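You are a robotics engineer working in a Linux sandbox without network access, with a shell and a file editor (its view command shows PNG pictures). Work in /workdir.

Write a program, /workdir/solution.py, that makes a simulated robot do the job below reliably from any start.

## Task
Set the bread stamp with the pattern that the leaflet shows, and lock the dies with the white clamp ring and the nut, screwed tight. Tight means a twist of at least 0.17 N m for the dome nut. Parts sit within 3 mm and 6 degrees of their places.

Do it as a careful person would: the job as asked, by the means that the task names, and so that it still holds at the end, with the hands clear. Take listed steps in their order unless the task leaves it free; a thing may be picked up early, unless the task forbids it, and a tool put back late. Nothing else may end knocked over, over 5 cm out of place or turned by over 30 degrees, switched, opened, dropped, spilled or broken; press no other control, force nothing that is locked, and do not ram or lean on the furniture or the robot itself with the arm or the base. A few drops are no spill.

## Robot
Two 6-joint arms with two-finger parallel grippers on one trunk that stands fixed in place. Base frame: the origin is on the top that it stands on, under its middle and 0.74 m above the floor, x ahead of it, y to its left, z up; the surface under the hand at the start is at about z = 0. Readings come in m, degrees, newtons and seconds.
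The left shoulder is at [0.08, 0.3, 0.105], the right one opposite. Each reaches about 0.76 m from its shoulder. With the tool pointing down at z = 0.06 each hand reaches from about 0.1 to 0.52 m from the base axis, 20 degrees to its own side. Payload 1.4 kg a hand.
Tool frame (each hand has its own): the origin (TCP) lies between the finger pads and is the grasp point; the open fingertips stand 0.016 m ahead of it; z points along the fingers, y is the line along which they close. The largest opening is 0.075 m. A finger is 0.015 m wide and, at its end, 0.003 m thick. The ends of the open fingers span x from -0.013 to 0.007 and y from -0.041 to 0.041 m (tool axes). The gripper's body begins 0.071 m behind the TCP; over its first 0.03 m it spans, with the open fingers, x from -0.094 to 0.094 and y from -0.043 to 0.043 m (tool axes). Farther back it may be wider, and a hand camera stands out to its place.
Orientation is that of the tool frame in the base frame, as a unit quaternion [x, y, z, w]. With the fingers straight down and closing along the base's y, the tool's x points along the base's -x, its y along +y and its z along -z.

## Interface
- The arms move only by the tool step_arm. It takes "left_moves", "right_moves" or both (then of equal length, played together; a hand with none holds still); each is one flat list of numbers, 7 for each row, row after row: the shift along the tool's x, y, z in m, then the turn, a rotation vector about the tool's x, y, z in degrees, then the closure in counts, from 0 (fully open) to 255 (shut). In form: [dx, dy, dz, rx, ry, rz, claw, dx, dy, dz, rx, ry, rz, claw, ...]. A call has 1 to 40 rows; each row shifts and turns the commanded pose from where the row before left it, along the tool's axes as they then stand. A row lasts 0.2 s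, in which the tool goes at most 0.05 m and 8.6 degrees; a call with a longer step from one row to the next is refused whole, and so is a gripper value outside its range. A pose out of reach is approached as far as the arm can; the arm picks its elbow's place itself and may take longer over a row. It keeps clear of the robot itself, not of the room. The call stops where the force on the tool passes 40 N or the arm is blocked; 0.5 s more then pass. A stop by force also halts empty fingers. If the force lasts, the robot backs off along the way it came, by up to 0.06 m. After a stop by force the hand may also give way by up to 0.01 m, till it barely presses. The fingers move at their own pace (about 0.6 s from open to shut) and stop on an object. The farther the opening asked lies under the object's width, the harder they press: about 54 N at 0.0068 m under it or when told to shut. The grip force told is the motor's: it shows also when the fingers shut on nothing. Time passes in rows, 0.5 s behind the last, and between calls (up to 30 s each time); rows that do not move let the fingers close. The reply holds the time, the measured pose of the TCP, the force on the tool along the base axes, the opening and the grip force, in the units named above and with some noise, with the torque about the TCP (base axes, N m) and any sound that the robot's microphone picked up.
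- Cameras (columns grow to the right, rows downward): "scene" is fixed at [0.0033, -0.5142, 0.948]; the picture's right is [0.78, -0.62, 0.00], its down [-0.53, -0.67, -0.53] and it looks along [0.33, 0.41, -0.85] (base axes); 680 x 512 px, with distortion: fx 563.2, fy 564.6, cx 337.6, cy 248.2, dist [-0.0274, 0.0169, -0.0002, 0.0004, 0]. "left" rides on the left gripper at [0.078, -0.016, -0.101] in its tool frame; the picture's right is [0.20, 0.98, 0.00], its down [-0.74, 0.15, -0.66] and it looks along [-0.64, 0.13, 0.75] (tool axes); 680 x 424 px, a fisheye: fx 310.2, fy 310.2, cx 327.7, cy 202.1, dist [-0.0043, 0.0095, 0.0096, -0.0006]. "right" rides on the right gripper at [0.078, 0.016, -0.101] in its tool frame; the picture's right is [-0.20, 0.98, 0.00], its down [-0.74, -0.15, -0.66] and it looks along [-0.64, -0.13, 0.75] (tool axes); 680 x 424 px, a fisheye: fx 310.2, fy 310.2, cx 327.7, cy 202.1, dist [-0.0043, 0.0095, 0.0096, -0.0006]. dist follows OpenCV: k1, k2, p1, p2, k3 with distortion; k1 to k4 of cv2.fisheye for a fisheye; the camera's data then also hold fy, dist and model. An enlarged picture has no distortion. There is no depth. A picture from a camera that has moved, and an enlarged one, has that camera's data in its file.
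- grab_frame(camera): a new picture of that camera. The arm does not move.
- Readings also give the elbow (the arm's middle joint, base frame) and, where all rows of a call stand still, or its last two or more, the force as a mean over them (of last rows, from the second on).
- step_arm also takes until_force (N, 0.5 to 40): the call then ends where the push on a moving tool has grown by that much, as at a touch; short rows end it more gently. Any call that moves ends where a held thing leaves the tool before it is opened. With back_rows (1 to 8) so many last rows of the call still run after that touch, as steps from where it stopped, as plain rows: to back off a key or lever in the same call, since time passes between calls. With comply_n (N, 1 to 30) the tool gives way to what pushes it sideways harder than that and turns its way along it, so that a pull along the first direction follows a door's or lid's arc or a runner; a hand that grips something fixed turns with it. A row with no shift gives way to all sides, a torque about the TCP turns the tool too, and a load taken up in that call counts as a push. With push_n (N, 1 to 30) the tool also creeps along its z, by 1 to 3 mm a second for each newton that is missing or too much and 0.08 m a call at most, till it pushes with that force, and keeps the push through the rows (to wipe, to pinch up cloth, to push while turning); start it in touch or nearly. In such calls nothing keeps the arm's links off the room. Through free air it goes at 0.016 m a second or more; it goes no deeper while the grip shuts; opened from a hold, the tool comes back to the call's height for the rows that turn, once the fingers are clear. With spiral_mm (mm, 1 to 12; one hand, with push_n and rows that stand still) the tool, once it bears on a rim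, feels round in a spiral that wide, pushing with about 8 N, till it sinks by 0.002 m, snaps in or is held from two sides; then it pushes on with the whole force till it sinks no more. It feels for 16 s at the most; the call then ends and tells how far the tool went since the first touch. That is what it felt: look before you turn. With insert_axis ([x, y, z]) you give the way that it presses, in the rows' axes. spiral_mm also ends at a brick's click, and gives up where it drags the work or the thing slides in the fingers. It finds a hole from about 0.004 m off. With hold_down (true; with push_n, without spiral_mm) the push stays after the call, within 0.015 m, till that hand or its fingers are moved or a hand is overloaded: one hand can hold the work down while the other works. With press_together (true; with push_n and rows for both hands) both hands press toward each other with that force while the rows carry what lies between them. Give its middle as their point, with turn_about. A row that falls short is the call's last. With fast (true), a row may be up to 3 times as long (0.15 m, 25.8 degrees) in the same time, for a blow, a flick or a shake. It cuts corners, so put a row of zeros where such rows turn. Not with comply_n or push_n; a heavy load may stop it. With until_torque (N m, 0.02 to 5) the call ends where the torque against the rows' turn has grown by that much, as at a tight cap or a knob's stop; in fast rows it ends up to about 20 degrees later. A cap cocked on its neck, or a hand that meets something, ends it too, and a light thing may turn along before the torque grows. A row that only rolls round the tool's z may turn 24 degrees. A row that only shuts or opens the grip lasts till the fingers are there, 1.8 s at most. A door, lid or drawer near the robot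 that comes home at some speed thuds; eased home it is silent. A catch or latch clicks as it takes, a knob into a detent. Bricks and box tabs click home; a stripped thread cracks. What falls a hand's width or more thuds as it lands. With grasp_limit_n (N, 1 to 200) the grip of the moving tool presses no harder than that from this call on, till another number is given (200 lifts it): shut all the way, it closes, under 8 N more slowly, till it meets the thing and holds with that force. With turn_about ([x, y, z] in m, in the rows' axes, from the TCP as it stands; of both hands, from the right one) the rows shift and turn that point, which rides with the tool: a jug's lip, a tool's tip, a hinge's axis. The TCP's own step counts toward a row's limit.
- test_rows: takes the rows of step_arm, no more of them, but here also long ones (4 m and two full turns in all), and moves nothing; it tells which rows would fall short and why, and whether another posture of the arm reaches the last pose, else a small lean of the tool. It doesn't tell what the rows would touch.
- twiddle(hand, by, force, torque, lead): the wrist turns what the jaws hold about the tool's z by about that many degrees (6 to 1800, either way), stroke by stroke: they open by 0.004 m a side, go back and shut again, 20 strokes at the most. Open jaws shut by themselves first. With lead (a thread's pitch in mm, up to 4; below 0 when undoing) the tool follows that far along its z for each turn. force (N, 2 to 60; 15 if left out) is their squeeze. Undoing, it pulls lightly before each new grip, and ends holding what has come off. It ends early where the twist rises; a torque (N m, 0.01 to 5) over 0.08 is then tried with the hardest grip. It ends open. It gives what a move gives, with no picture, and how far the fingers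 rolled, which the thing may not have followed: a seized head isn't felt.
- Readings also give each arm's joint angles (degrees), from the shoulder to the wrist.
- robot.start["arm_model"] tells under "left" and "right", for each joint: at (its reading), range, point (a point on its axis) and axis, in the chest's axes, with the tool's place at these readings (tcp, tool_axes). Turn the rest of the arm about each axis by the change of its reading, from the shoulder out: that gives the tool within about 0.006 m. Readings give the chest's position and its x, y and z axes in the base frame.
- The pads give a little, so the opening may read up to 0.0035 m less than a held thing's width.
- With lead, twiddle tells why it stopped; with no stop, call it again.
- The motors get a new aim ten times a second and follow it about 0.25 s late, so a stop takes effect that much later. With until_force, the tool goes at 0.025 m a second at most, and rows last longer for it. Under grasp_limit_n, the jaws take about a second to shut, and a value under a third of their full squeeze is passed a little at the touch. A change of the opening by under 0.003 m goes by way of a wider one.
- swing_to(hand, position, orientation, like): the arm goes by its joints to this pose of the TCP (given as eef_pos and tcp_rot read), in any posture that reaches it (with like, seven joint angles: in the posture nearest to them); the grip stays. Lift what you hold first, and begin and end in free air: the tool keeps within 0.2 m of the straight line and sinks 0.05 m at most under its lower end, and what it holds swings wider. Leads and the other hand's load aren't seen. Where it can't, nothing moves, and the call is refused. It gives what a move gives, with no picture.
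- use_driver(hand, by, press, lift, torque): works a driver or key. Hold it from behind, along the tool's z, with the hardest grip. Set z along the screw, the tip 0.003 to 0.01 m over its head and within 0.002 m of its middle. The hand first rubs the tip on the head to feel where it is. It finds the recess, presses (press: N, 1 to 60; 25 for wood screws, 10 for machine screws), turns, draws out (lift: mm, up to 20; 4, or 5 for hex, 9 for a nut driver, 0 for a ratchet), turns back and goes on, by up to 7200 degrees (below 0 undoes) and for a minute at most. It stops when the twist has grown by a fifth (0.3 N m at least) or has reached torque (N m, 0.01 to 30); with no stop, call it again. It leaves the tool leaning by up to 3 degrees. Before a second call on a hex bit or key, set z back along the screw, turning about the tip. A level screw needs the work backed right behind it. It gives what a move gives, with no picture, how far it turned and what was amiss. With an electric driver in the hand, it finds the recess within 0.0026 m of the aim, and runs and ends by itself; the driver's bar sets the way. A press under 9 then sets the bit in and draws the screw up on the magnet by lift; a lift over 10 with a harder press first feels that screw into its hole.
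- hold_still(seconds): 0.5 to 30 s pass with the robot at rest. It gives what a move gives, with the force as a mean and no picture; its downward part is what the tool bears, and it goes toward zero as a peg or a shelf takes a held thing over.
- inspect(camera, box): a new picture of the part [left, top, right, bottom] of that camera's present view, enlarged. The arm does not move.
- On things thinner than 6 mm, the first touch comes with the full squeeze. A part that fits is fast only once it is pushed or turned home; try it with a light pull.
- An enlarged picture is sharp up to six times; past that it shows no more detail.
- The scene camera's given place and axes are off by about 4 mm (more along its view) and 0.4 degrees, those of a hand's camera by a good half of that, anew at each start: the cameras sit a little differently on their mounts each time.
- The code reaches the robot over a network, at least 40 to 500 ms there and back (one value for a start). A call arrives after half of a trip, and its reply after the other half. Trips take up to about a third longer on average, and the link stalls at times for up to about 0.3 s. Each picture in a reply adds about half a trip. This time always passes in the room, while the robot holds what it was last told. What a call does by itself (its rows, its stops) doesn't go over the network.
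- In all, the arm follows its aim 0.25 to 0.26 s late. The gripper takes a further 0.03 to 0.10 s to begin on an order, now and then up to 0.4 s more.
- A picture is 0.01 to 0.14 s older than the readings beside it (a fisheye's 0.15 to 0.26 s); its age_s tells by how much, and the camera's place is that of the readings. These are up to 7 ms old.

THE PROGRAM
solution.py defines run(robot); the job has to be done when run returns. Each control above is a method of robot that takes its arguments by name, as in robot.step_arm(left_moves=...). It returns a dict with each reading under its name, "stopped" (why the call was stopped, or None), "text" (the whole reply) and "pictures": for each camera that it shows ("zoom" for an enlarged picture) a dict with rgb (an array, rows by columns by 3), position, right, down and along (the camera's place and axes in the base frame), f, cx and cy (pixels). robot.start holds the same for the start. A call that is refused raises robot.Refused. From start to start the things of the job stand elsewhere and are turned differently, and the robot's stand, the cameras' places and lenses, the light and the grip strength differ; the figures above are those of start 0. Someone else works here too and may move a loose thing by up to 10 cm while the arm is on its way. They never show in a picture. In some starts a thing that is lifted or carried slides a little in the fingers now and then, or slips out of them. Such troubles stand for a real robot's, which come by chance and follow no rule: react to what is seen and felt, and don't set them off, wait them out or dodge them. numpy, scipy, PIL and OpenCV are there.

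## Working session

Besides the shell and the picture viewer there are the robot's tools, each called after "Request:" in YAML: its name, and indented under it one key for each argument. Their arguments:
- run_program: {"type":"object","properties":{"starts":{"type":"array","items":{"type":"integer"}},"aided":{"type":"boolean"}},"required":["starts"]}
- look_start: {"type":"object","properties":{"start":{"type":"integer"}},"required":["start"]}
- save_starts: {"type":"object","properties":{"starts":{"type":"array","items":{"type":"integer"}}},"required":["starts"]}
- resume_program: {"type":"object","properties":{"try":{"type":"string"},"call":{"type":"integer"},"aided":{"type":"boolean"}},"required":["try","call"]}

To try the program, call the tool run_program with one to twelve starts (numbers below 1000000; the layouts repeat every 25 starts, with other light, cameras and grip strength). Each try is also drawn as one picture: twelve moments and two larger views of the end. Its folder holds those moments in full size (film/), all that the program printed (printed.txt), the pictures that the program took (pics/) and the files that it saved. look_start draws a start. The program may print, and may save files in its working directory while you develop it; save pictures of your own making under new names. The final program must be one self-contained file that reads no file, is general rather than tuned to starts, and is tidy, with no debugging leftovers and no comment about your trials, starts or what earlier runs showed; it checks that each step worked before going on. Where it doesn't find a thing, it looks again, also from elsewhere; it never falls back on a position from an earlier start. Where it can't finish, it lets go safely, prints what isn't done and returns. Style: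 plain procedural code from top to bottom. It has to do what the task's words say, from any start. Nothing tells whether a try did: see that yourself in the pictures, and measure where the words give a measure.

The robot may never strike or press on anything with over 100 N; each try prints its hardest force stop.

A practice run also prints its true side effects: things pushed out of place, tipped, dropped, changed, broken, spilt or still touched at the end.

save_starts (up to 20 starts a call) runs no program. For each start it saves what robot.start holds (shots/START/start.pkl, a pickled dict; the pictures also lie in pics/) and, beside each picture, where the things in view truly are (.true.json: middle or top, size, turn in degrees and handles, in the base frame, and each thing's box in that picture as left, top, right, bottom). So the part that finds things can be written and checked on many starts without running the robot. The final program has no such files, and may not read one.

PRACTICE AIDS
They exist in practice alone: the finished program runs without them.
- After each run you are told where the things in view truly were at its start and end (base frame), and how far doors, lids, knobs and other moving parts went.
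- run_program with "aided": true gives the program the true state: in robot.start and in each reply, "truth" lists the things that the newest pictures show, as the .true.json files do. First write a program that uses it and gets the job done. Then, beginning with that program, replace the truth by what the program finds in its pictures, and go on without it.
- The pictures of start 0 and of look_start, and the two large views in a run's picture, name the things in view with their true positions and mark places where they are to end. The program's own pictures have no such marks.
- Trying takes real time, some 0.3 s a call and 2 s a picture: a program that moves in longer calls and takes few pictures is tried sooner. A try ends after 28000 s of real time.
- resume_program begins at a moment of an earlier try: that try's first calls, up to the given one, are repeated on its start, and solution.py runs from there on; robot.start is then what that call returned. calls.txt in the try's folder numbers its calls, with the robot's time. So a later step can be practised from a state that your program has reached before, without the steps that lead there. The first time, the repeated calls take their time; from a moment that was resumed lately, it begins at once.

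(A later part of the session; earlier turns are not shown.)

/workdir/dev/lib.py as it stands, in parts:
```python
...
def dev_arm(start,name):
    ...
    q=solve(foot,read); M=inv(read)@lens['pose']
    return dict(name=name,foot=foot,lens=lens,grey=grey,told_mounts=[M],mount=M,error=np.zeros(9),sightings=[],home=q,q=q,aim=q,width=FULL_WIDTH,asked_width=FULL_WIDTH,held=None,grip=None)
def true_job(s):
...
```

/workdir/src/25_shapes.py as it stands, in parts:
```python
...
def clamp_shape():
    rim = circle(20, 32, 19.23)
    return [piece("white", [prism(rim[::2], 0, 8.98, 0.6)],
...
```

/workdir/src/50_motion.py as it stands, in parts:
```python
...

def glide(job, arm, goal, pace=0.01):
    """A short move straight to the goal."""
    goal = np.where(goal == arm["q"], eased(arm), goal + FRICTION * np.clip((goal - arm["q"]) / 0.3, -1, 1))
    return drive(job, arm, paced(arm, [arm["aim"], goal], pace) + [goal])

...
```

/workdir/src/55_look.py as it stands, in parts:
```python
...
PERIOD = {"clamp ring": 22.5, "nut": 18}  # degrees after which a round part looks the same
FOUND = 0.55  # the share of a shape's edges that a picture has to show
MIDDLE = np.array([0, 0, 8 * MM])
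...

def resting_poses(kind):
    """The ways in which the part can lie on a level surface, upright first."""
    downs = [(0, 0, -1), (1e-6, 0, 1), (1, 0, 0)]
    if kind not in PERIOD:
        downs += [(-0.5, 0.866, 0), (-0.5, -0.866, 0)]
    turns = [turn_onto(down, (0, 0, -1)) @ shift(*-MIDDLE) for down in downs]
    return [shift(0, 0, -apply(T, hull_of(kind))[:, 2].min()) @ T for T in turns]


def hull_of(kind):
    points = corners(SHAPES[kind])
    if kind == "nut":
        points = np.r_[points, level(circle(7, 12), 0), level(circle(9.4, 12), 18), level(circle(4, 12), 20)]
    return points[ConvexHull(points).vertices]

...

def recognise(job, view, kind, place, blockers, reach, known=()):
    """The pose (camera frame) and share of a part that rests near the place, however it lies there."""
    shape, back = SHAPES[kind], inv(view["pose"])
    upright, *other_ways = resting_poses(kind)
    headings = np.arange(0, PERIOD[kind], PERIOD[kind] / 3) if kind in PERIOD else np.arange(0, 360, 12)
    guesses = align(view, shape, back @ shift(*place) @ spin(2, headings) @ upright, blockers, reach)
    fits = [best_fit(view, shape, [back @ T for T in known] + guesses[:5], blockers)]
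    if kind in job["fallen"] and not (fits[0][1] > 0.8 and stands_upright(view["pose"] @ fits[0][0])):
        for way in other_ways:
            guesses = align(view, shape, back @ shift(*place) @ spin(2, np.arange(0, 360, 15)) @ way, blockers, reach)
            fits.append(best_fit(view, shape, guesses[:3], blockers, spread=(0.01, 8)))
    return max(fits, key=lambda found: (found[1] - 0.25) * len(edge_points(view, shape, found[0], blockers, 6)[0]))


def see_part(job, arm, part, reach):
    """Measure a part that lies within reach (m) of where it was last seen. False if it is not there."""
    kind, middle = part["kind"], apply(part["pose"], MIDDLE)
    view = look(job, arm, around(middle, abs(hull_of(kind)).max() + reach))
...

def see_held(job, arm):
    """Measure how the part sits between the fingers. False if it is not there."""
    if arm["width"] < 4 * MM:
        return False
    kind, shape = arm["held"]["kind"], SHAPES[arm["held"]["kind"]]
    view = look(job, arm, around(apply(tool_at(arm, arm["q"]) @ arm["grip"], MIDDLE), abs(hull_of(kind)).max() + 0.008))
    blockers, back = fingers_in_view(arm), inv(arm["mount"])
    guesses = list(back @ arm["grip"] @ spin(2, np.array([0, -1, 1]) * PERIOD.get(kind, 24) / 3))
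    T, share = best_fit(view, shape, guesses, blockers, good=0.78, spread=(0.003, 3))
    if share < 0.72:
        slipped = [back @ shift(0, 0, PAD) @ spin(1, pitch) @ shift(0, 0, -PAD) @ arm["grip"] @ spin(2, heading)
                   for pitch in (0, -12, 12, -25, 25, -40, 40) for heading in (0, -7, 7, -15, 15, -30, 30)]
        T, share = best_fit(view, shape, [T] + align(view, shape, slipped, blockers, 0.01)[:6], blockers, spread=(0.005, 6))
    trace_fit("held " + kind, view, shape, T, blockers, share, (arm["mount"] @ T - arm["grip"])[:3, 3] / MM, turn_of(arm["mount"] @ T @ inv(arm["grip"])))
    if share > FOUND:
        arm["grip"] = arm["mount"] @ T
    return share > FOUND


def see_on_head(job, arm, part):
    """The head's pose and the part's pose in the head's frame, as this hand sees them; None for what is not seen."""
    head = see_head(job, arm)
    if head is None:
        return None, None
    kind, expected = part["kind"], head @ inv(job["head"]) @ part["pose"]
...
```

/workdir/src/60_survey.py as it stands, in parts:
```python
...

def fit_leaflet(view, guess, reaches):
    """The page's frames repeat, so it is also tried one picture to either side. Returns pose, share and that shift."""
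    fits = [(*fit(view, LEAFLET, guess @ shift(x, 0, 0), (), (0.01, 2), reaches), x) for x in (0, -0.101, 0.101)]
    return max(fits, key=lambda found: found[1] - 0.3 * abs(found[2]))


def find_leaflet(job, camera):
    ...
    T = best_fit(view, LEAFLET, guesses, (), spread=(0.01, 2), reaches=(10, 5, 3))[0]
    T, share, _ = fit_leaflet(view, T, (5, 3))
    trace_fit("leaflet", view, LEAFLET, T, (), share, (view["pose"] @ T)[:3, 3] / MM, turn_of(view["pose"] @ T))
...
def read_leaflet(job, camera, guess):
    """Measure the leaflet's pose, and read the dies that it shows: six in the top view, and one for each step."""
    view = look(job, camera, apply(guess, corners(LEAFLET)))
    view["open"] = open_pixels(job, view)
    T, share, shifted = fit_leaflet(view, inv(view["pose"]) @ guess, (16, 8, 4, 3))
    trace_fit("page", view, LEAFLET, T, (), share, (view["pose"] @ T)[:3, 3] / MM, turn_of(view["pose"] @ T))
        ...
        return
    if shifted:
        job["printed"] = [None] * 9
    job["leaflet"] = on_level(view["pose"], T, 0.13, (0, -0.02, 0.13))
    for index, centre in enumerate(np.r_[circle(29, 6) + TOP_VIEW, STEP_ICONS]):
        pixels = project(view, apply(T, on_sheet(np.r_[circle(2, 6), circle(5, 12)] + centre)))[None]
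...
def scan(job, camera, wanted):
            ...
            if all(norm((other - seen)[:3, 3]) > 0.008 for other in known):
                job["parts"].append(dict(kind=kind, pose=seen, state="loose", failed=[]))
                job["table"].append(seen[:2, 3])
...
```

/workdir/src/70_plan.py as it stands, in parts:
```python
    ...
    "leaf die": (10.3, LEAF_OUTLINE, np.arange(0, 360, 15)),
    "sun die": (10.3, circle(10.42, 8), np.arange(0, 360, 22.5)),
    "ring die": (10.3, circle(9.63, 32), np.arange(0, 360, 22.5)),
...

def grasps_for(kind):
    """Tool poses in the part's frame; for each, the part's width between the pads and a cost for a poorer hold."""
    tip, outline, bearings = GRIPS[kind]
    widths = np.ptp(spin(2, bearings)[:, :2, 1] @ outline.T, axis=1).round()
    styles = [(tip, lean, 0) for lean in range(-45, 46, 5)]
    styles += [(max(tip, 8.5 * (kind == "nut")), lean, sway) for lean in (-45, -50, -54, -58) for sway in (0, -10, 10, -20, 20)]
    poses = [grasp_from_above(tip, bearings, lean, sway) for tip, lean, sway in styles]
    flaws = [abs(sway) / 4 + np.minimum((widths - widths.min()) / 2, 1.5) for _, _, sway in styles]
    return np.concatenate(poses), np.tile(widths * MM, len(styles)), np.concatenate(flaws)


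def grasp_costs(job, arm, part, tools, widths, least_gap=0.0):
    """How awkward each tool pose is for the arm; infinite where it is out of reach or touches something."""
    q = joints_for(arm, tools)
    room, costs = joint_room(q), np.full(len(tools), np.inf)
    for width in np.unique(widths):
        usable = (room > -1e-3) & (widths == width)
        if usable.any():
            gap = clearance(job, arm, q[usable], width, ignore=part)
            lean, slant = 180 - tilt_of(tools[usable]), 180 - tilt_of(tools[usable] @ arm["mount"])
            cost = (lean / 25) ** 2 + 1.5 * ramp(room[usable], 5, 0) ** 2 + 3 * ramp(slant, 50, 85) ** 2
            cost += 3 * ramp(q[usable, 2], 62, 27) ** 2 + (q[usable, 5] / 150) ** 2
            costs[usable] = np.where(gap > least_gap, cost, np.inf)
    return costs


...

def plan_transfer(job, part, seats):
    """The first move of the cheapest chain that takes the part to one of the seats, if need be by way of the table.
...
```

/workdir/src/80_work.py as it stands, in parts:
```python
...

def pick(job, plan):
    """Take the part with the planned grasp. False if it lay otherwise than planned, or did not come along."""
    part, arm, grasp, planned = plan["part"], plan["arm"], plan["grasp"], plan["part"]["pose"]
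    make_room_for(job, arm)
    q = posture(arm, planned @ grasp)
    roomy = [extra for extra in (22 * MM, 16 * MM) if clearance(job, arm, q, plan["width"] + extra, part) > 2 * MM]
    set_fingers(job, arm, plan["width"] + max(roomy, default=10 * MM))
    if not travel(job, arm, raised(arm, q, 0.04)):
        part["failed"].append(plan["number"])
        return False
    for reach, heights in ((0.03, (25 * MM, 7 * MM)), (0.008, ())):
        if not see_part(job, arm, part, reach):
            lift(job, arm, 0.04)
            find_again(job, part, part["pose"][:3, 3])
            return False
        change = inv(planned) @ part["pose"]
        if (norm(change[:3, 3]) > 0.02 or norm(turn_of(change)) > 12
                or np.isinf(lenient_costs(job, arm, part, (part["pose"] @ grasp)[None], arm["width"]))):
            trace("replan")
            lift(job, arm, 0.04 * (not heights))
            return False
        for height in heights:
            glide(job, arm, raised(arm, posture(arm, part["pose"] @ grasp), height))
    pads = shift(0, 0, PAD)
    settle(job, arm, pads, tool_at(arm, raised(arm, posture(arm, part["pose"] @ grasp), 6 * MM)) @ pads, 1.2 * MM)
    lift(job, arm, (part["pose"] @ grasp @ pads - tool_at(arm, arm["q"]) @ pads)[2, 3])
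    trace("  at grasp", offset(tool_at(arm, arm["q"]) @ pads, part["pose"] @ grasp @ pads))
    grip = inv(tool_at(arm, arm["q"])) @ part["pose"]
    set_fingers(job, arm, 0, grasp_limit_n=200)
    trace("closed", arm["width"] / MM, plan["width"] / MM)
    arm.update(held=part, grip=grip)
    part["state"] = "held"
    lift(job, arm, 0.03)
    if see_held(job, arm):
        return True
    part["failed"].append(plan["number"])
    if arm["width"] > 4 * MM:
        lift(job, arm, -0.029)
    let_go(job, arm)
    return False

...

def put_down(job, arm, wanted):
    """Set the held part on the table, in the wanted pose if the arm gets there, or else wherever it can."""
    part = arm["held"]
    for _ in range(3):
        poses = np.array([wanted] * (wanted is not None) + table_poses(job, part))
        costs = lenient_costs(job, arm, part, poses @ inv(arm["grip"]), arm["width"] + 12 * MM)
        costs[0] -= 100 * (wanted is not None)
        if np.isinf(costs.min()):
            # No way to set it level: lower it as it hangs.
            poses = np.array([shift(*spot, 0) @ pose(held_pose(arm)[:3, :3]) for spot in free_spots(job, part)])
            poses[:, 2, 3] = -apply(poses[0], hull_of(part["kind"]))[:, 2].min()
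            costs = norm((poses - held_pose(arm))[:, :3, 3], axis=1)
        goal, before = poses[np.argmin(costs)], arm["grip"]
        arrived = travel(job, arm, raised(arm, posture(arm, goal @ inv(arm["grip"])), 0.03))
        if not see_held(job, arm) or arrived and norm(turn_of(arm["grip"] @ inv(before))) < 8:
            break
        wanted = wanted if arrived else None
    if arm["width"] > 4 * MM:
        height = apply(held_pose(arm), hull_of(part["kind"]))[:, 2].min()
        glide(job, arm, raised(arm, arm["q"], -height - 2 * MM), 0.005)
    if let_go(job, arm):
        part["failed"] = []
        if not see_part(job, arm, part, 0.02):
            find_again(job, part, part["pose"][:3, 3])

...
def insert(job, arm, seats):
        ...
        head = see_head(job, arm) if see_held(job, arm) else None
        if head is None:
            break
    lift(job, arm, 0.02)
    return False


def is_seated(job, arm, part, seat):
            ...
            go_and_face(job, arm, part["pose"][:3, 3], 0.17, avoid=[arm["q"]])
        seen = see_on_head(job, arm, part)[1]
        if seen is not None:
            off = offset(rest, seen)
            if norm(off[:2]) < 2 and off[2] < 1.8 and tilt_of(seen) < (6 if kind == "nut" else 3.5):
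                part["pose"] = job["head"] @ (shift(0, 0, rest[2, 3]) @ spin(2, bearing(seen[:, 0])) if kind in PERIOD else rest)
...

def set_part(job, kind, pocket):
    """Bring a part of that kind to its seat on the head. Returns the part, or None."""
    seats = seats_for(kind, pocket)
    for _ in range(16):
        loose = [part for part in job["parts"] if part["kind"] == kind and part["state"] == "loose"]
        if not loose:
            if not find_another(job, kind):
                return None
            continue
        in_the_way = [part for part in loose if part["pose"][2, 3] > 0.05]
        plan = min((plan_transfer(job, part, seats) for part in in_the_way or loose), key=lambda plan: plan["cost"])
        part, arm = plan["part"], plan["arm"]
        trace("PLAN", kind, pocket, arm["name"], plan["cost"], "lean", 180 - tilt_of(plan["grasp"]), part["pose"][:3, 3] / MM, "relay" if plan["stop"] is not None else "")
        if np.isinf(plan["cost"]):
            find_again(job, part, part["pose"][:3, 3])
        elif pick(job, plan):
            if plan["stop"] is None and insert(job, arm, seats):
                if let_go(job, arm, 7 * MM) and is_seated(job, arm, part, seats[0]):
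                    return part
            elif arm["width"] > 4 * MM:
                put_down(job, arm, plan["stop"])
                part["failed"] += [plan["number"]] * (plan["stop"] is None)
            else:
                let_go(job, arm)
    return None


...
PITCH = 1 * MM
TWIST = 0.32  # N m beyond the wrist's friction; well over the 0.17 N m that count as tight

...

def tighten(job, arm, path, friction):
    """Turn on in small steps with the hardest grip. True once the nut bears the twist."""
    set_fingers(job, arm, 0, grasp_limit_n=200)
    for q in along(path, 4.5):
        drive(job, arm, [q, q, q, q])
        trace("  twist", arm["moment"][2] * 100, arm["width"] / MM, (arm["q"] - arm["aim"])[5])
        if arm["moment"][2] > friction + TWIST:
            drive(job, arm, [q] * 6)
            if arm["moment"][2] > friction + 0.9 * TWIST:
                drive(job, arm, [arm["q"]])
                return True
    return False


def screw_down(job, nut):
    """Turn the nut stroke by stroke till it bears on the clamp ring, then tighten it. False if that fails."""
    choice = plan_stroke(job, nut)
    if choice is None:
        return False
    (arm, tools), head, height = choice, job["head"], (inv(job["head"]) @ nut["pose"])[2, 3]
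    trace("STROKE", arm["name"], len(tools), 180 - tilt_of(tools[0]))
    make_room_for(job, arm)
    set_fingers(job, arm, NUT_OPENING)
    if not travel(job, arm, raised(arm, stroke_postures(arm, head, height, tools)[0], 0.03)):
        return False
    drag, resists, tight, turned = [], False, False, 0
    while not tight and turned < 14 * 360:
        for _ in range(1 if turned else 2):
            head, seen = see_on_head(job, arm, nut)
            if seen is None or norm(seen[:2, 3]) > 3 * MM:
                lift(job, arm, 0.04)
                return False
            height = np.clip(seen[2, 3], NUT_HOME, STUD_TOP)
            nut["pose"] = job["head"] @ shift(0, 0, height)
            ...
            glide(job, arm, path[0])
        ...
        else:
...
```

```bash
cd /workdir/dev; python - <<'E'
from ed import *
put('''
def fit_leaflet(view, guess, reaches):
    """The page's frames repeat, so it is also tried up to one picture to either side."""
    fits = [(x, fit(view, LEAFLET, guess @ shift(x, 0, 0), (), (0.01, 2), reaches)) for x in np.linspace(-0.1, 0.1, 9)]
    return max(fits, key=lambda found: found[1][1] - 0.3 * abs(found[0]))[1]
''')
sub('T, share, _ = fit_leaflet(view, T, (5, 3))','T, share = fit_leaflet(view, T, (7, 5, 3))')
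sub('T, share, shifted = fit_leaflet','T, share = fit_leaflet')
sub('''    if shifted:
        job["printed"] = [None] * 9
    job["leaflet"] = on_level(view["pose"], T, 0.13, (0, -0.02, 0.13))
''','''    before, job["leaflet"] = job["leaflet"], on_level(view["pose"], T, 0.13, (0, -0.02, 0.13))
    if before is None or abs((inv(before) @ job["leaflet"])[0, 3]) > 0.04:
        job["printed"] = [None] * 9
''')
sub('''view = look(job, camera, apply(guess, corners(LEAFLET)))''','''view = look(job, camera, apply(guess, corners(LEAFLET) * [1.25, 1, 1]))''')

# --- looking
sub('FOUND = 0.55 ','FOUND = 0.5 ')
put('''
def resting_poses(kind):
    """The ways in which the part can lie on a level surface, upright first."""
    if kind in PERIOD:
        ways = [(0, tilt) for tilt in ((0, 180, 90, 42) if kind == "nut" else (0, 90))]
    else:
        ways = [(0, 0), (0, 180), (180, 140)] + [(side, tilt) for side in (0, 120, -120) for tilt in (90, 116)]
    turns = [spin(1, tilt) @ spin(2, -side) @ shift(*-MIDDLE) for side, tilt in ways]
    return [on_table(kind, T) for T in turns]


def on_table(kind, T):
    return shift(0, 0, -apply(T, hull_of(kind))[:, 2].min()) @ T
''')
put('''
def recognise(job, view, kind, place, blockers, reach, known=()):
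    """The pose (camera frame) and share of a part that rests near the place, however it lies there."""
    shape, back, ways = SHAPES[kind], inv(view["pose"]), resting_poses(kind)
    headings = np.arange(0, PERIOD[kind], PERIOD[kind] / 3) if kind in PERIOD else np.arange(0, 360, 12)
    guesses = align(view, shape, back @ shift(*place) @ spin(2, headings) @ ways[0], blockers, reach)
    fits = [best_fit(view, shape, [back @ T for T in known] + guesses[:5], blockers)]
    if kind in job["fallen"] and (fits[0][1] < 0.85 or kind == "nut"):
        for way in ways:
            guesses = align(view, shape, back @ shift(*place) @ spin(2, np.arange(0, 360, 15)) @ way, blockers, reach)
            fits.append(best_fit(view, shape, guesses[:3], blockers, spread=(0.01, 8)))
    T, share = max(fits, key=lambda found: (found[1] - 0.25) * len(edge_points(view, shape, found[0], blockers, 6)[0]))
    if known and kind in PERIOD:
        turned = bearing((inv(back @ known[0]) @ T)[:, 0])
        T = T @ spin(2, wrap(turned, PERIOD[kind]) - turned)
    return T, share
''')
put('''
def see_held(job, arm):
    """Measure how the part sits between the fingers; if it is not as it was, with a wider view. False if not seen."""
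    if arm["width"] < 4 * MM:
        return False
    kind, shape = arm["held"]["kind"], SHAPES[arm["held"]["kind"]]
    middle, size = apply(held_pose(arm), MIDDLE), abs(hull_of(kind)).max()
    view, blockers, back = look(job, arm, around(middle, size + 0.008)), fingers_in_view(arm), inv(arm["mount"])
    guesses = list(back @ arm["grip"] @ spin(2, np.array([0, -1, 1]) * PERIOD.get(kind, 24) / 3))
    T, share = best_fit(view, shape, guesses, blockers, good=0.78, spread=(0.003, 3))
    slipped = [back @ shift(0, 0, PAD) @ spin(1, pitch) @ shift(0, 0, -PAD) @ arm["grip"] @ spin(2, heading)
               for pitch in (0, -12, 12, -25, 25, -40, 40) for heading in (0, -7, 7, -15, 15, -25, 25, -40, 40)]
    if share < 0.72:
        guesses = [T] + align(view, shape, slipped, blockers, 0.01)[:6]
        T, share = best_fit(view, shape, guesses, blockers, spread=(0.005, 6))
    if share < 0.56:
        view = look(job, arm, around(middle, size + 0.025))
        guesses = [T] + align(view, shape, slipped, blockers, 0.025)[:10]
        T, share = best_fit(view, shape, guesses, blockers, spread=(0.008, 12))
    trace_fit("held " + kind, view, shape, T, blockers, share, (arm["mount"] @ T - arm["grip"])[:3, 3] / MM, turn_of(arm["mount"] @ T @ inv(arm["grip"])))
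    if share > FOUND:
        arm["grip"] = arm["mount"] @ T
    return share > FOUND
''')

# --- planning
sub('''    "sun die": (10.3, circle(10.42, 8), np.arange(0, 360, 22.5)),''','''    "sun die": (10.3, circle(10.42, 8), np.arange(22.5, 360, 45)),''')
put('''
def grasps_for(kind):
    """The grasps with which the part can be set: tool poses in its frame, and its width between the pads."""
    tip, outline, bearings = GRIPS[kind]
    widths = np.ptp(spin(2, bearings)[:, :2, 1] @ outline.T, axis=1).round()
    styles = [(tip, lean, 0) for lean in range(-45, 46, 5)]
    styles += [(8.5 if kind == "nut" else tip, lean, sway) for lean in (-45, -50, -54, -58) for sway in range(-20, 21, 10)]
    poses = [grasp_from_above(tip, bearings, lean, sway) for tip, lean, sway in styles]
    return np.concatenate(poses), np.tile(widths * MM, len(styles))


def righting_grasps(kind):
    """Grasps from the side and from below, for a part that has fallen over. A die may also be taken by its wedge."""
    tip, outline, bearings = GRIPS[kind]
    widths = np.ptp(spin(2, bearings)[:, :2, 1] @ outline.T, axis=1).round()
    if kind in PERIOD:
        found, pinches = [], [((0, 0, hull_of(kind)[:, 2].max() / 2 / MM), bearings, widths)]
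    else:
        found = [(grasp_from_above(tip, bearings, lean), widths) for lean in range(-90, 46, 5)]
        pinches = [((-4.4, 0, 4.2), [90, 270], [38, 38]), ((-1.2, -5.9, 4.2), [30, 210], [40, 40]),
                   ((-1.2, 5.9, 4.2), [-30, 150], [40, 40])]
    found += [(shift(*np.array(centre) * MM) @ spin(2, bearings) @ spin(1, lean) @ shift(0, 0, -PAD), widths)
              for centre, bearings, widths in pinches for lean in range(0, 360, 3)]
    return np.concatenate([poses for poses, _ in found]), np.concatenate([widths for _, widths in found]) * MM
''')
put('''
def awkwardness(job, arm, tools, q):
    """Costs of leaning, of joints near their ends, of a poor view, and of poses like those that have failed."""
    lean, slant = 180 - tilt_of(tools), 180 - tilt_of(tools @ arm["mount"])
    cost = (lean / 25) ** 2 + 7 * abs(tools[:, 2, 1]) + 3 * ramp(slant, 50, 85) ** 2
    cost += 1.5 * ramp(joint_room(q), 5, 0) ** 2 + 3 * ramp(q[:, 2], 62, 27) ** 2 + (q[:, 5] / 150) ** 2
    sight = np.linspace((tools @ shift(0, 0, PAD))[:, :3, 3], (tools @ arm["mount"])[:, :3, 3] + [0, 0, 0.02], 8, axis=1)
    cost += 4 * ramp(gap_to([(STAND, job["head"])], sight[:, 2:], 0.0), 0.025, 0.005)
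    for T in arm["failed"]:
        alike = (tools[:, :3, :3] * T[:3, :3]).sum((1, 2))
        cost += 2 * ramp(norm((tools - T)[:, :3, 3], axis=1), 0.04, 0.02) * ramp(alike, 2, 3)
    return cost


def grasp_costs(job, arm, part, tools, widths, least_gap=0.0):
    """How awkward each tool pose is for the arm; infinite where it is out of reach or touches something."""
    q, costs = joints_for(arm, tools), np.full(len(tools), np.inf)
    usable = joint_room(q) > -1e-3
    for width in np.unique(widths):
        these = usable & (widths == width)
        if these.any():
            usable[these] = clearance(job, arm, q[these], width, ignore=part) > least_gap
    if usable.any():
        costs[usable] = awkwardness(job, arm, tools[usable], q[usable])
    return costs
''','grasp_costs')
put('''
def costs_for_both(job, part, tools, widths):
    """The left arm's costs for these tool poses, followed by the right arm's."""
    return np.concatenate([grasp_costs(with_other_parked(job, arm), arm, part, tools, widths) for arm in job["arms"]])


def plan_transfer(job, part, seats):
    """The first move of the cheapest chain that takes the part to one of the seats, if need be by way of the table.

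    Returns its cost in all, the arm, the grasp with its width, whether it is direct, and else the stop on the table.
    """
    grasps, widths = grasps_for(part["kind"])
    poor_hold = np.tile(0.75 * ramp(widths - widths.min(), 0, 3 * MM), 2)

    def costs_at(poses, opening):
        return np.array([costs_for_both(job, part, T @ grasps, widths + opening) + poor_hold for T in poses])

    taking, seating = costs_at([part["pose"]], 10 * MM)[0], 2 * costs_at(job["head"] @ seats, 5 * MM).min(0)
    if np.isinf(taking.min()) or tilt_of(part["pose"]) > 60:
        return plan_righting(job, part)
    stops, onward = [None], seating[None]
    if (taking + seating).min() > 4:
        stops += table_poses(job, part)
        at_stops = costs_at(stops[1:], 10 * MM)
        for _ in range(4):
            onward = np.r_[[seating], at_stops + 4 + (at_stops + onward.min(0)).min(1, keepdims=True)]
    stop, hand, grasp = np.unravel_index(np.argmin(taking + onward), (len(stops), 2, len(grasps)))
    return dict(cost=(taking + onward).min(), part=part, arm=job["arms"][hand], grasp=grasps[grasp],
                width=widths[grasp], direct=stop == 0, stop=stops[stop])


def plan_righting(job, part):
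    """A move that takes a fallen part so that it can be set down as nearly upright as may be."""
    grasps, widths = righting_grasps(part["kind"])
    tilt_left = 180 - tilt_of(grasps) - np.where(grasps[:, 2, 0] < 0, 55, 43)
    costs = costs_for_both(job, part, part["pose"] @ grasps, widths + 10 * MM) + np.tile(tilt_left.clip(15) / 2, 2)
    hand, grasp = divmod(np.argmin(costs), len(grasps))
    return dict(cost=costs.min() + 20, part=part, arm=job["arms"][hand], grasp=grasps[grasp], width=widths[grasp],
                direct=False, stop=None)


def plan_landing(job, arm, wanted):
    """Where to set the held part on the table: as wanted, or else as nearly upright as the hand allows. Or None."""
    part, tool = arm["held"], inv(arm["grip"])
    level_poses = np.array([wanted] * (wanted is not None) + table_poses(job, part))
    for tilt in range(0, 180, 2):
        poses = level_poses @ on_table(part["kind"], turn(*tilt * unit(np.cross((0, 0, 1), tool[:3, 2]))))
        costs = lenient_costs(job, arm, part, poses @ tool, arm["width"] + 12 * MM)
        costs[0] -= 100 * (wanted is not None)
        if np.isfinite(costs.min()):
            return poses[np.argmin(costs)]
    return None
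''','plan_transfer')
E
python - <<'E'
from lib import *
print(grasp_from_above(10,[0],-50)[0,:3,:3]*10)
E
```

```text
[[-6.4  0.   7.7]
 [ 0.  10.   0. ]
 [-7.7  0.  -6.4]]
```

```bash
cd /workdir/dev; python - <<'E'
from lib import *
for s in (102,104,105,107,116):
    F=fits(f'016_start{s}'); o=[]
    for a,f in zip(F,F[1:]):
        if f['tag'].startswith('set') and a['tag']=='head' and 'nut' not in f['tag']:
            seen=inv(a['T'])@f['T']
            rest=shift(0,0,CLAMP_HOME) if 'clamp' in f['tag'] else spin(2,60*round(bearing(seen[:,0])/60))@shift(MOTIF_RADIUS,0,0)
            ray=unit(inv(a['T'])[:3,3]-apply(seen,MIDDLE)); off=(apply(seen,MIDDLE)-apply(rest,MIDDLE))/MM
            o.append(f"{f['tag'][4]} {norm(np.cross(off,ray)):.1f} {off@ray/norm(f['T'][:3,3])/10:.1f}%")
    print(s,'; '.join(o))
E
```

```text
102 l 0.6 -2.1%; l 0.7 -0.4%; l 0.2 -1.5%; s 0.8 -0.6%; s 0.3 -0.8%; r 0.3 -1.3%; r 0.3 -1.0%; c 1.0 0.7%
104 l 0.8 -1.4%; l 0.7 -0.9%; s 0.1 -0.6%; s 0.6 -0.6%
105 l 0.1 -1.8%; l 0.5 -0.7%; s 0.9 -1.8%; s 0.6 -1.8%; s 0.8 -0.8%; r 0.9 -0.8%; r 0.8 -1.7%; r 0.9 -0.9%; c 1.0 1.1%; c 1.4 1.6%; c 0.8 0.7%
107 l 0.6 -1.4%; l 0.7 -1.1%; s 0.5 -1.0%; s 0.3 -1.0%; r 0.4 -0.9%; r 0.4 -1.8%; c 0.2 0.8%
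116 l 0.8 -1.6%; l 0.8 -1.7%; l 0.4 -1.8%; l 0.2 -1.1%; s 0.7 -1.8%; s 0.5 -1.7%; s 0.6 -0.8%; r 0.7 -0.8%; r 1.1 -1.0%; c 0.4 1.0%; c 1.1 0.8%; c 0.4 0.8%
```

```bash
cd /workdir/dev; python - <<'E'
from ed import *
sub('rim = circle(20, 32, 19.23)','rim = circle(20.18, 32, 19.4)')
put('''
def pick(job, plan):
    """Take the part with the planned grasp. False if it lay otherwise than planned, or did not come along."""
    part, arm, grasp, planned = plan["part"], plan["arm"], plan["grasp"], plan["part"]["pose"]
    make_room_for(job, arm)
    q = posture(arm, planned @ grasp)
    roomy = [extra for extra in (22 * MM, 16 * MM) if clearance(job, arm, q, plan["width"] + extra, part) > 2 * MM]
    set_fingers(job, arm, plan["width"] + max(roomy, default=10 * MM))
    if not travel(job, arm, raised(arm, q, 0.04)):
        arm["failed"].append(planned @ grasp)
        return False
    for reach, heights in ((0.03, (25 * MM, 7 * MM)), (0.008, ())):
        if not see_part(job, arm, part, reach):
            arm["failed"].append(planned @ grasp)
            lift(job, arm, 0.04 * (not heights))
            find_again(job, part, part["pose"][:3, 3])
            return False
        change = inv(planned) @ part["pose"]
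        if (norm(change[:3, 3]) > 0.02 or norm(turn_of(change)) > 12
                or np.isinf(lenient_costs(job, arm, part, (part["pose"] @ grasp)[None], arm["width"]))):
            trace("replan")
            lift(job, arm, 0.04 * (not heights))
            return False
        for height in heights:
            glide(job, arm, raised(arm, posture(arm, part["pose"] @ grasp), height))
    pads = shift(0, 0, PAD)
    settle(job, arm, pads, tool_at(arm, raised(arm, posture(arm, part["pose"] @ grasp), 6 * MM)) @ pads, 1.2 * MM)
    lift(job, arm, (part["pose"] @ grasp @ pads - tool_at(arm, arm["q"]) @ pads)[2, 3])
    trace("  at grasp", offset(tool_at(arm, arm["q"]) @ pads, part["pose"] @ grasp @ pads))
    grip = inv(tool_at(arm, arm["q"])) @ part["pose"]
    set_fingers(job, arm, 0, grasp_limit_n=200)
    trace("closed", arm["width"] / MM, plan["width"] / MM)
    arm.update(held=part, grip=grip)
    part["state"] = "held"
    lift(job, arm, 0.03)
    if see_held(job, arm):
        return True
    arm["failed"].append(planned @ grasp)
    if arm["width"] > 4 * MM:
        lift(job, arm, -0.029)
        job["fallen"].add(part["kind"])
    let_go(job, arm)
    return False
''')
put('''
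def put_down(job, arm, wanted):
    """Set the held part on the table, in the wanted pose if the arm gets there, or else as best it can."""
    part = arm["held"]
    for _ in range(4):
        goal, before = plan_landing(job, arm, wanted), arm["grip"]
        if goal is None:
            break
        arrived = travel(job, arm, raised(arm, posture(arm, goal @ inv(before)), 0.03))
        trace("landing", goal[:3, 3] / MM, tilt_of(goal), arrived)
        if not see_held(job, arm) or arrived and norm(turn_of(arm["grip"] @ inv(before))) < 8:
            break
        if not arrived:
            wanted = None
            arm["failed"].append(goal @ inv(before))
    if arm["width"] > 4 * MM:
        height = apply(held_pose(arm), hull_of(part["kind"]))[:, 2].min()
        glide(job, arm, raised(arm, arm["q"], -height - 1.5 * MM), 0.005, until_force=20)
    if tilt_of(held_pose(arm)) > 10:
        job["fallen"].add(part["kind"])
    trace("  released", tilt_of(held_pose(arm)), apply(held_pose(arm), hull_of(part["kind"]))[:, 2].min() / MM, arm["force"])
    if let_go(job, arm) and not see_part(job, arm, part, 0.025):
        find_again(job, part, part["pose"][:3, 3])
''')
sub('def glide(job, arm, goal, pace=0.01):','def glide(job, arm, goal, pace=0.01, **options):')
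sub('return drive(job, arm, paced(arm, [arm["aim"], goal], pace) + [goal])','return drive(job, arm, paced(arm, [arm["aim"], goal], pace) + [goal], **options)')
sub('''        seen = see_on_head(job, arm, part)[1]
        if seen is not None:
            off = offset(rest, seen)
            if norm(off[:2]) < 2 and off[2] < 1.8 and tilt_of(seen) < (6 if kind == "nut" else 3.5):''',
'''        head, seen = see_on_head(job, arm, part)
        if seen is not None:
            off, sight = offset(rest, seen)[:3], unit((inv(head) @ eye_of(arm) - seen)[:3, 3])
            if norm(np.cross(off, sight)) < 1.8 and off[2] < 2.2 and tilt_of(seen) < (6 if kind == "nut" else 3.5):''')
put('''
def set_part(job, kind, pocket):
    """Bring a part of that kind to its seat on the head. Returns the part, or None."""
    seats = seats_for(kind, pocket)
    for _ in range(30):
        loose = [part for part in job["parts"] if part["kind"] == kind and part["state"] == "loose"]
        if not loose:
            if not find_another(job, kind):
                return None
            continue
        in_the_way = [part for part in loose if part["pose"][2, 3] > 0.05]
        plan = min((plan_transfer(job, part, seats) for part in in_the_way or loose), key=lambda plan: plan["cost"])
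        part, arm = plan["part"], plan["arm"]
        trace("PLAN", kind, pocket, arm["name"], plan["cost"], "lean", 180 - tilt_of(plan["grasp"]), part["pose"][:3, 3] / MM, tilt_of(part["pose"]), "" if plan["direct"] else "relay")
        if np.isinf(plan["cost"]):
            find_again(job, part, part["pose"][:3, 3])
        elif pick(job, plan):
            if plan["direct"] and insert(job, arm, seats):
                if let_go(job, arm, 7 * MM) and is_seated(job, arm, part, seats[0]):
                    return part
            elif arm["width"] > 4 * MM:
                put_down(job, arm, plan["stop"])
            else:
                let_go(job, arm)
    return None
''')
sub('''        if head is None:
            break
    lift(job, arm, 0.02)
    return False''','''        if head is None:
            break
    arm["failed"].append(tool_at(arm, arm["q"]))
    job["fallen"].add(arm["held"]["kind"])
    lift(job, arm, 0.02)
    return False''')
sub('dict(kind=kind, pose=seen, state="loose", failed=[])','dict(kind=kind, pose=seen, state="loose")')
sub('''                held=None, grip=None)''','''                held=None, grip=None, failed=[])''')
put('''
def tighten(job, arm, path, friction):
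    """Turn on in small steps with the hardest grip. True once the nut has twice borne the twist at rest."""
    set_fingers(job, arm, 0, grasp_limit_n=200)
    borne = 0
    for q in along(path, 4.5):
        drive(job, arm, [q, q, q, q])
        trace("  twist", arm["moment"][2] * 100, arm["width"] / MM, (arm["q"] - arm["aim"])[5])
        borne += arm["moment"][2] > friction + TWIST
        if borne == 2:
            drive(job, arm, [arm["q"]])
            return True
    return False
''')
sub('TWIST = 0.32 ','TWIST = 0.3 ')
sub('''    for arm in arms:
        if arm["held"] is not None:
            put_down(job, arm, None)
        park(job, arm)
''','''    for arm in arms:
        try:
            withdraw(job, arm)
        except robot.Refused:
            undone = undone or f"the {arm['name']} hand is not drawn back"
''')
sub('''def run(robot):''','''def withdraw(job, arm):
    """Let go of whatever the hand has, and take it well clear of the work."""
    if arm["held"] is not None:
        put_down(job, arm, None)
    elif arm["asked_width"] == 0:
        set_fingers(job, arm, NUT_OPENING)
        lift(job, arm, 0.04)
    park(job, arm)


def run(robot):''')
E
sed -i 's/held=None,grip=None)/held=None,grip=None,failed=[])/' lib.py; cat p1.py
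```

```text
from lib import *
d4=float(sys.argv[1]); X=[]
for s in range(25):
    job=true_job(s); out=[]; t0=time.time(); X+=[p['pose'][:2,3] for p in job['parts']]
    c=[int(clearance(job,a,along([a['q'],a['q'],PARKED],3),.075).min()*1000) for a in job['arms']]; n=len(job['parts'])
    for a in job['arms']:
        a['error'][3]=d4; a['error'][6:]=(links(a['foot'],a['q'])[3]-tool_at(a,a['q']))[:3,3]*1000
    for kind,k in [('leaf die',0),('leaf die',3),('sun die',1),('sun die',4),('ring die',2),('ring die',5),('clamp ring',None),('nut',None)]:
        P=[p for p in job['parts'] if p['kind']==kind and p['state']=='loose']; S=seats_for(kind,k); o=''
        if not P: out.append('?'); continue
        for i in range(4):
            pl=min((plan_transfer(job,p,S) for p in P),key=lambda p:p['cost']); part=pl['part']
            if not np.isfinite(pl['cost']): o+='XXX'; break
            o+=pl['arm']['name'][0].upper()+str(int(round(180-tilt_of(pl['grasp']))))
            if pl['stop'] is None: break
            part['pose']=pl['stop']
        part.update(state='set',pose=job['head']@(shift(0,0,.0085) if kind=='clamp ring' else S[0])); out.append(o)
    st=plan_stroke(job,part)
    print(s,n,c,' '.join(out),'|',st and (st[0]['name'][0],(len(st[1])-1)*7.5,int(round(180-tilt_of(st[1][0])))),round(time.time()-t0))
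print(np.min(X,0)*100,np.max(X,0)*100)
```

```bash
cd /workdir/dev; python - <<'E'
from ed import *
put('''
def screw_down(job, nut):
    """Turn the nut stroke by stroke till it bears on the clamp ring, then tighten it. False if that fails."""
    choice = plan_stroke(job, nut)
    if choice is None:
        return False
    (arm, tools), head, height = choice, job["head"], (inv(job["head"]) @ nut["pose"])[2, 3]
    trace("STROKE", arm["name"], len(tools), 180 - tilt_of(tools[0]))
    make_room_for(job, arm)
    set_fingers(job, arm, NUT_OPENING)
    if not travel(job, arm, raised(arm, stroke_postures(arm, head, height, tools)[0], 0.03)):
        return False
    drag, stalls, tight, turned = [], 0, False, 0
    while not tight and stalls < 4 and turned < 10 * 360:
        for _ in range(1 if turned else 2):
            head, seen = see_on_head(job, arm, nut)
            if seen is None or norm(seen[:2, 3]) > 3 * MM:
                lift(job, arm, 0.04)
                return False
            height = np.clip(seen[2, 3], NUT_HOME, STUD_TOP)
            nut["pose"] = job["head"] @ shift(0, 0, height)
            path = stroke_postures(arm, head, height, tools)
            glide(job, arm, path[0])
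        if stalls and height < NUT_HOME + (1 + stalls / 2) * MM:
            tight = tighten(job, arm, path, np.clip(np.median(drag or [0.1]), 0.03, 0.25))
        else:
            set_fingers(job, arm, 0, grasp_limit_n=20)
            stalls = 0 if drive(job, arm, path[1:], until_torque=0.13) else stalls + 1
            drag += [arm["moment"][2]] * (not stalls)
        done = np.argmin(abs(path - arm["q"]).max(1))
        turned += max(done * STROKE_STEP, 60)
        trace("  stroke", turned, height / MM, stalls, arm["width"] / MM, arm["force"], arm["moment"] * 100)
        set_fingers(job, arm, NUT_OPENING)
        if not tight:
            drive(job, arm, paced(arm, [arm["aim"], *path[done::-1]], 0.03))
            set_aim(job, arm, path[0])
    lift(job, arm, 0.04)
    return tight
''')
E
cat > eA.py <<'E'


def assemble(job):
    if not find_head_and_leaflet(job) or not all(learn_arm(job, arm) for arm in job["arms"]): return 'survey'
    agree_on_origin(job)
    trace(read_steps(job))
    search(job, {**{kind: 2 for kind in DIES}, "clamp ring": 1, "nut": 1})
    trace("SURVEY", job["head"][:3, 3] / MM, bearing(job["head"][:, 0]), job["leaflet"][:3, 3] / MM, len(job["parts"]))
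    rng=np.random.default_rng(int(job['head'][0,3]*1e6))
    for kind in rng.permutation(['nut','leaf die','sun die','ring die','clamp ring']):
        kind=str(kind)
        if TR['t']>620: break
        seats=seats_for(kind,0 if 'die' in kind else None)
        plan=min((plan_transfer(job,p,seats) for p in job['parts'] if p['kind']==kind),key=lambda p:p['cost'])
        if not pick(job,plan): continue
        arm,part=plan['arm'],plan['part']; others=[p for p in job['parts'] if p is not part]
        spots_=free_spots(job,part)
        P=np.array([shift(*spots_[rng.integers(len(spots_))],rng.uniform(.04,.13))@pose(R) for R in Rotation.random(4000,random_state=rng).as_matrix()])
        c=np.where(np.isfinite(grasp_costs(job,arm,part,P@inv(arm['grip']),.05,.01)),P[:,2,3]*500-tilt_of(P),np.inf)
        for i in np.argsort(c)[:4]:
            if travel(job,arm,joints_for(arm,P[i]@inv(arm['grip']))): break
        trace('DROP',kind,held_pose(arm)[:3,3]/MM,tilt_of(held_pose(arm)))
        set_fingers(job,arm,arm['width']+.012); set_fingers(job,arm,0)
        if arm['width']>.004: set_fingers(job,arm,.07); lift(job,arm,.02); set_fingers(job,arm,0)
        if arm['width']>.004: put_down(job,arm,None)
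        else: let_go(job,arm)
        for _ in range(7):
            P=[p for p in job['parts'] if p['kind']==kind and not any(p is o for o in others)]
            if not P: trace('NOT FOUND'); break
            part=P[0]
            trace('STATE',kind,part['pose'][:3,3]/MM,tilt_of(part['pose']),'down',bearing(-part['pose'][2]))
            if tilt_of(part['pose'])<8: break
            plan=plan_transfer(job,part,seats); arm=plan['arm']
            trace("PLAN", kind, arm["name"], plan["cost"], "lean", 180 - tilt_of(plan["grasp"]), 180-tilt_of(part['pose']@plan['grasp']), plan['width']/MM)
            if np.isinf(plan['cost']): find_again(job, part, part["pose"][:3, 3])
            elif pick(job,plan): put_down(job,arm,plan['stop'])
    return 'experiment'
E
cd ..; ./build.sh dev dev/eA.py
```

```text
1794 solution.py
```

Request:
run_program:
  starts: [108,129,110,122]

```text
start 108: the program ran to its end; ended at 557 s after 404 calls; force stops 0; side effects: none; picture: runs/018_start108/film.png
truly, at the start (base frame, m): ring die middle [0.239, 0.109, 0.01], turned 2.0 degrees; leaf die middle [0.278, 0.185, 0.01], turned 165.0 degrees; sun die middle [0.347, -0.146, 0.01], turned -168.0 degrees; sun die middle [0.203, -0.015, 0.01], turned -129.0 degrees; leaf die middle [0.3, -0.061, 0.01], turned 27.0 degrees; ring die middle [0.564, -0.123, 0.01], turned -139.0 degrees; clamp ring middle [0.359, 0.158, 0.005], turned 139.0 degrees; dome nut middle [0.602, -0.331, 0.01], turned 10.0 degrees; stamp head middle [0.467, -0.057, 0.054], turned -45.0 degrees; block die middle [0.391, 0.057, 0.01], turned -155.0 degrees; stamp leaflet middle [0.657, 0.15, 0.133], turned -45.0 degrees; block die middle [0.652, -0.185, 0.01], turned 155.0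 degrees
truly, at the end (base frame, m): ring die middle [0.14, -0.096, 0.011], turned 140.0 degrees; leaf die middle [0.278, 0.192, 0.01], turned 159.0 degrees; sun die middle [0.347, -0.146, 0.01], turned -168.0 degrees; leaf die middle [0.342, -0.237, 0.011], turned -77.0 degrees; ring die middle [0.564, -0.123, 0.01], turned -139.0 degrees; clamp ring middle [0.292, 0.157, 0.02], turned -67.0 degrees; dome nut middle [0.269, 0.165, 0.011], turned -80.0 degrees; block die middle [0.391, 0.057, 0.01], turned -155.0 degrees; stamp head middle [0.467, -0.057, 0.054], turned -45.0 degrees
Not done: experiment.

start 129: the program ran to its end; ended at 375 s after 266 calls; force stops 0; side effects: none; picture: runs/018_start129/film.png
truly, at the start (base frame, m): ring die middle [0.519, 0.177, 0.01], turned 36.0 degrees; leaf die middle [0.332, 0.204, 0.01], turned 175.0 degrees; sun die middle [0.168, -0.132, 0.01], turned -144.0 degrees; sun die middle [0.239, 0.004, 0.01], turned 0.0 degrees; leaf die middle [0.288, -0.289, 0.01], turned -19.0 degrees; ring die middle [0.458, -0.163, 0.01], turned -94.0 degrees; clamp ring middle [0.32, 0.118, 0.005], turned -38.0 degrees; dome nut middle [0.413, -0.5, 0.01], turned -4.0 degrees; block die middle [0.381, -0.342, 0.01], turned 110.0 degrees; stamp head middle [0.34, -0.12, 0.054], turned -90.0 degrees; stamp leaflet middle [0.629, -0.12, 0.133], turned -90.0 degrees; block die middle [0.367, 0.014, 0.01], turned 160.0 degrees
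truly, at the end (base frame, m): ring die middle [0.519, 0.177, 0.01], turned 36.0 degrees; leaf die middle [0.332, 0.204, 0.01], turned 175.0 degrees; sun die middle [0.168, -0.132, 0.01], turned -144.0 degrees; sun die middle [0.223, 0.148, 0.01], turned -169.0 degrees; leaf die middle [0.328, -0.426, 0.01], turned -4.0 degrees; ring die middle [0.42, 0.193, 0.01], turned 90.0 degrees; clamp ring middle [0.307, 0.116, 0.005], turned -175.0 degrees; dome nut middle [0.14, 0.061, 0.01], turned -117.0 degrees; block die middle [0.381, -0.342, 0.01], turned 110.0 degrees; stamp head middle [0.34, -0.12, 0.054], turned -90.0 degrees; block die middle [0.367, 0.014, 0.01], turned 160.0 degrees; stamp leaflet middle [0.629, -0.12, 0.133], turned -90.0 degrees
Not done: experiment.

start 110: the program ran to its end; ended at 325 s after 241 calls; force stops 0; side effects: none; picture: runs/018_start110/film.png
truly, at the start (base frame, m): ring die middle [0.315, -0.206, 0.01], turned 58.0 degrees; leaf die middle [0.146, 0.07, 0.01], turned -146.0 degrees; sun die middle [0.211, 0.0, 0.01], turned 56.0 degrees; sun die middle [0.038, 0.132, 0.01], turned 36.0 degrees; leaf die middle [0.561, -0.264, 0.01], turned 159.0 degrees; ring die middle [0.468, -0.278, 0.01], turned -20.0 degrees; clamp ring middle [0.214, 0.163, 0.005], turned -44.0 degrees; dome nut middle [0.45, -0.147, 0.01], turned 90.0 degrees; block die middle [0.511, -0.185, 0.01], turned 155.0 degrees; block die middle [0.249, 0.057, 0.01], turned -155.0 degrees; stamp head middle [0.325, -0.057, 0.054], turned -45.0 degrees; stamp leaflet middle [0.537, 0.117, 0.133], turned -46.0 degrees
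truly, at the end (base frame, m): ring die middle [0.315, -0.206, 0.01], turned 58.0 degrees; leaf die middle [0.438, -0.351, 0.011], turned 39.0 degrees; sun die middle [0.154, -0.03, 0.01], turned 55.0 degrees; sun die middle [0.038, 0.132, 0.01], turned 36.0 degrees; leaf die middle [0.561, -0.264, 0.01], turned 159.0 degrees; ring die middle [0.477, -0.279, 0.01], turned -28.0 degrees; clamp ring middle [0.232, -0.02, 0.005], turned -46.0 degrees; dome nut middle [0.142, -0.175, 0.01], turned -56.0 degrees; stamp head middle [0.325, -0.057, 0.054], turned -45.0 degrees; block die middle [0.249, 0.057, 0.01], turned -155.0 degrees; block die middle [0.511, -0.185, 0.01], turned 155.0 degrees; stamp leaflet middle [0.537, 0.117, 0.133], turned -46.0 degrees
Not done: experiment.

start 122: the program ran to its end; ended at 315 s after 200 calls; force stops 0; side effects: none; picture: runs/018_start122/film.png
truly, at the start (base frame, m): ring die middle [0.383, 0.15, 0.01], turned 18.0 degrees; leaf die middle [0.282, -0.024, 0.01], turned -127.0 degrees; sun die middle [0.32, -0.144, 0.01], turned -141.0 degrees; sun die middle [0.55, 0.248, 0.01], turned -171.0 degrees; leaf die middle [0.317, -0.366, 0.01], turned 116.0 degrees; ring die middle [0.313, -0.209, 0.01], turned -89.0 degrees; clamp ring middle [0.47, 0.214, 0.005], turned 118.0 degrees; block die middle [0.481, -0.292, 0.01], turned 110.0 degrees; stamp head middle [0.44, -0.07, 0.054], turned -90.0 degrees; block die middle [0.467, 0.064, 0.01], turned 160.0 degrees; stamp leaflet middle [0.701, -0.168, 0.133], turned -92.0 degrees
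truly, at the end (base frame, m): ring die middle [0.383, 0.15, 0.01], turned 18.0 degrees; leaf die middle [0.262, -0.025, 0.01], turned -178.0 degrees; sun die middle [0.32, -0.144, 0.01], turned -141.0 degrees; sun die middle [0.55, 0.248, 0.01], turned -171.0 degrees; leaf die middle [0.317, -0.366, 0.01], turned 116.0 degrees; ring die middle [0.268, 0.094, 0.01], turned 45.0 degrees; clamp ring middle [0.181, 0.074, 0.005], turned -121.0 degrees; dome nut middle [0.157, -0.079, 0.01], turned -63.0 degrees; block die middle [0.481, -0.292, 0.01], turned 110.0 degrees; stamp head middle [0.44, -0.07, 0.054], turned -90.0 degrees; block die middle [0.467, 0.064, 0.01], turned 160.0 degrees
Not done: experiment.
```

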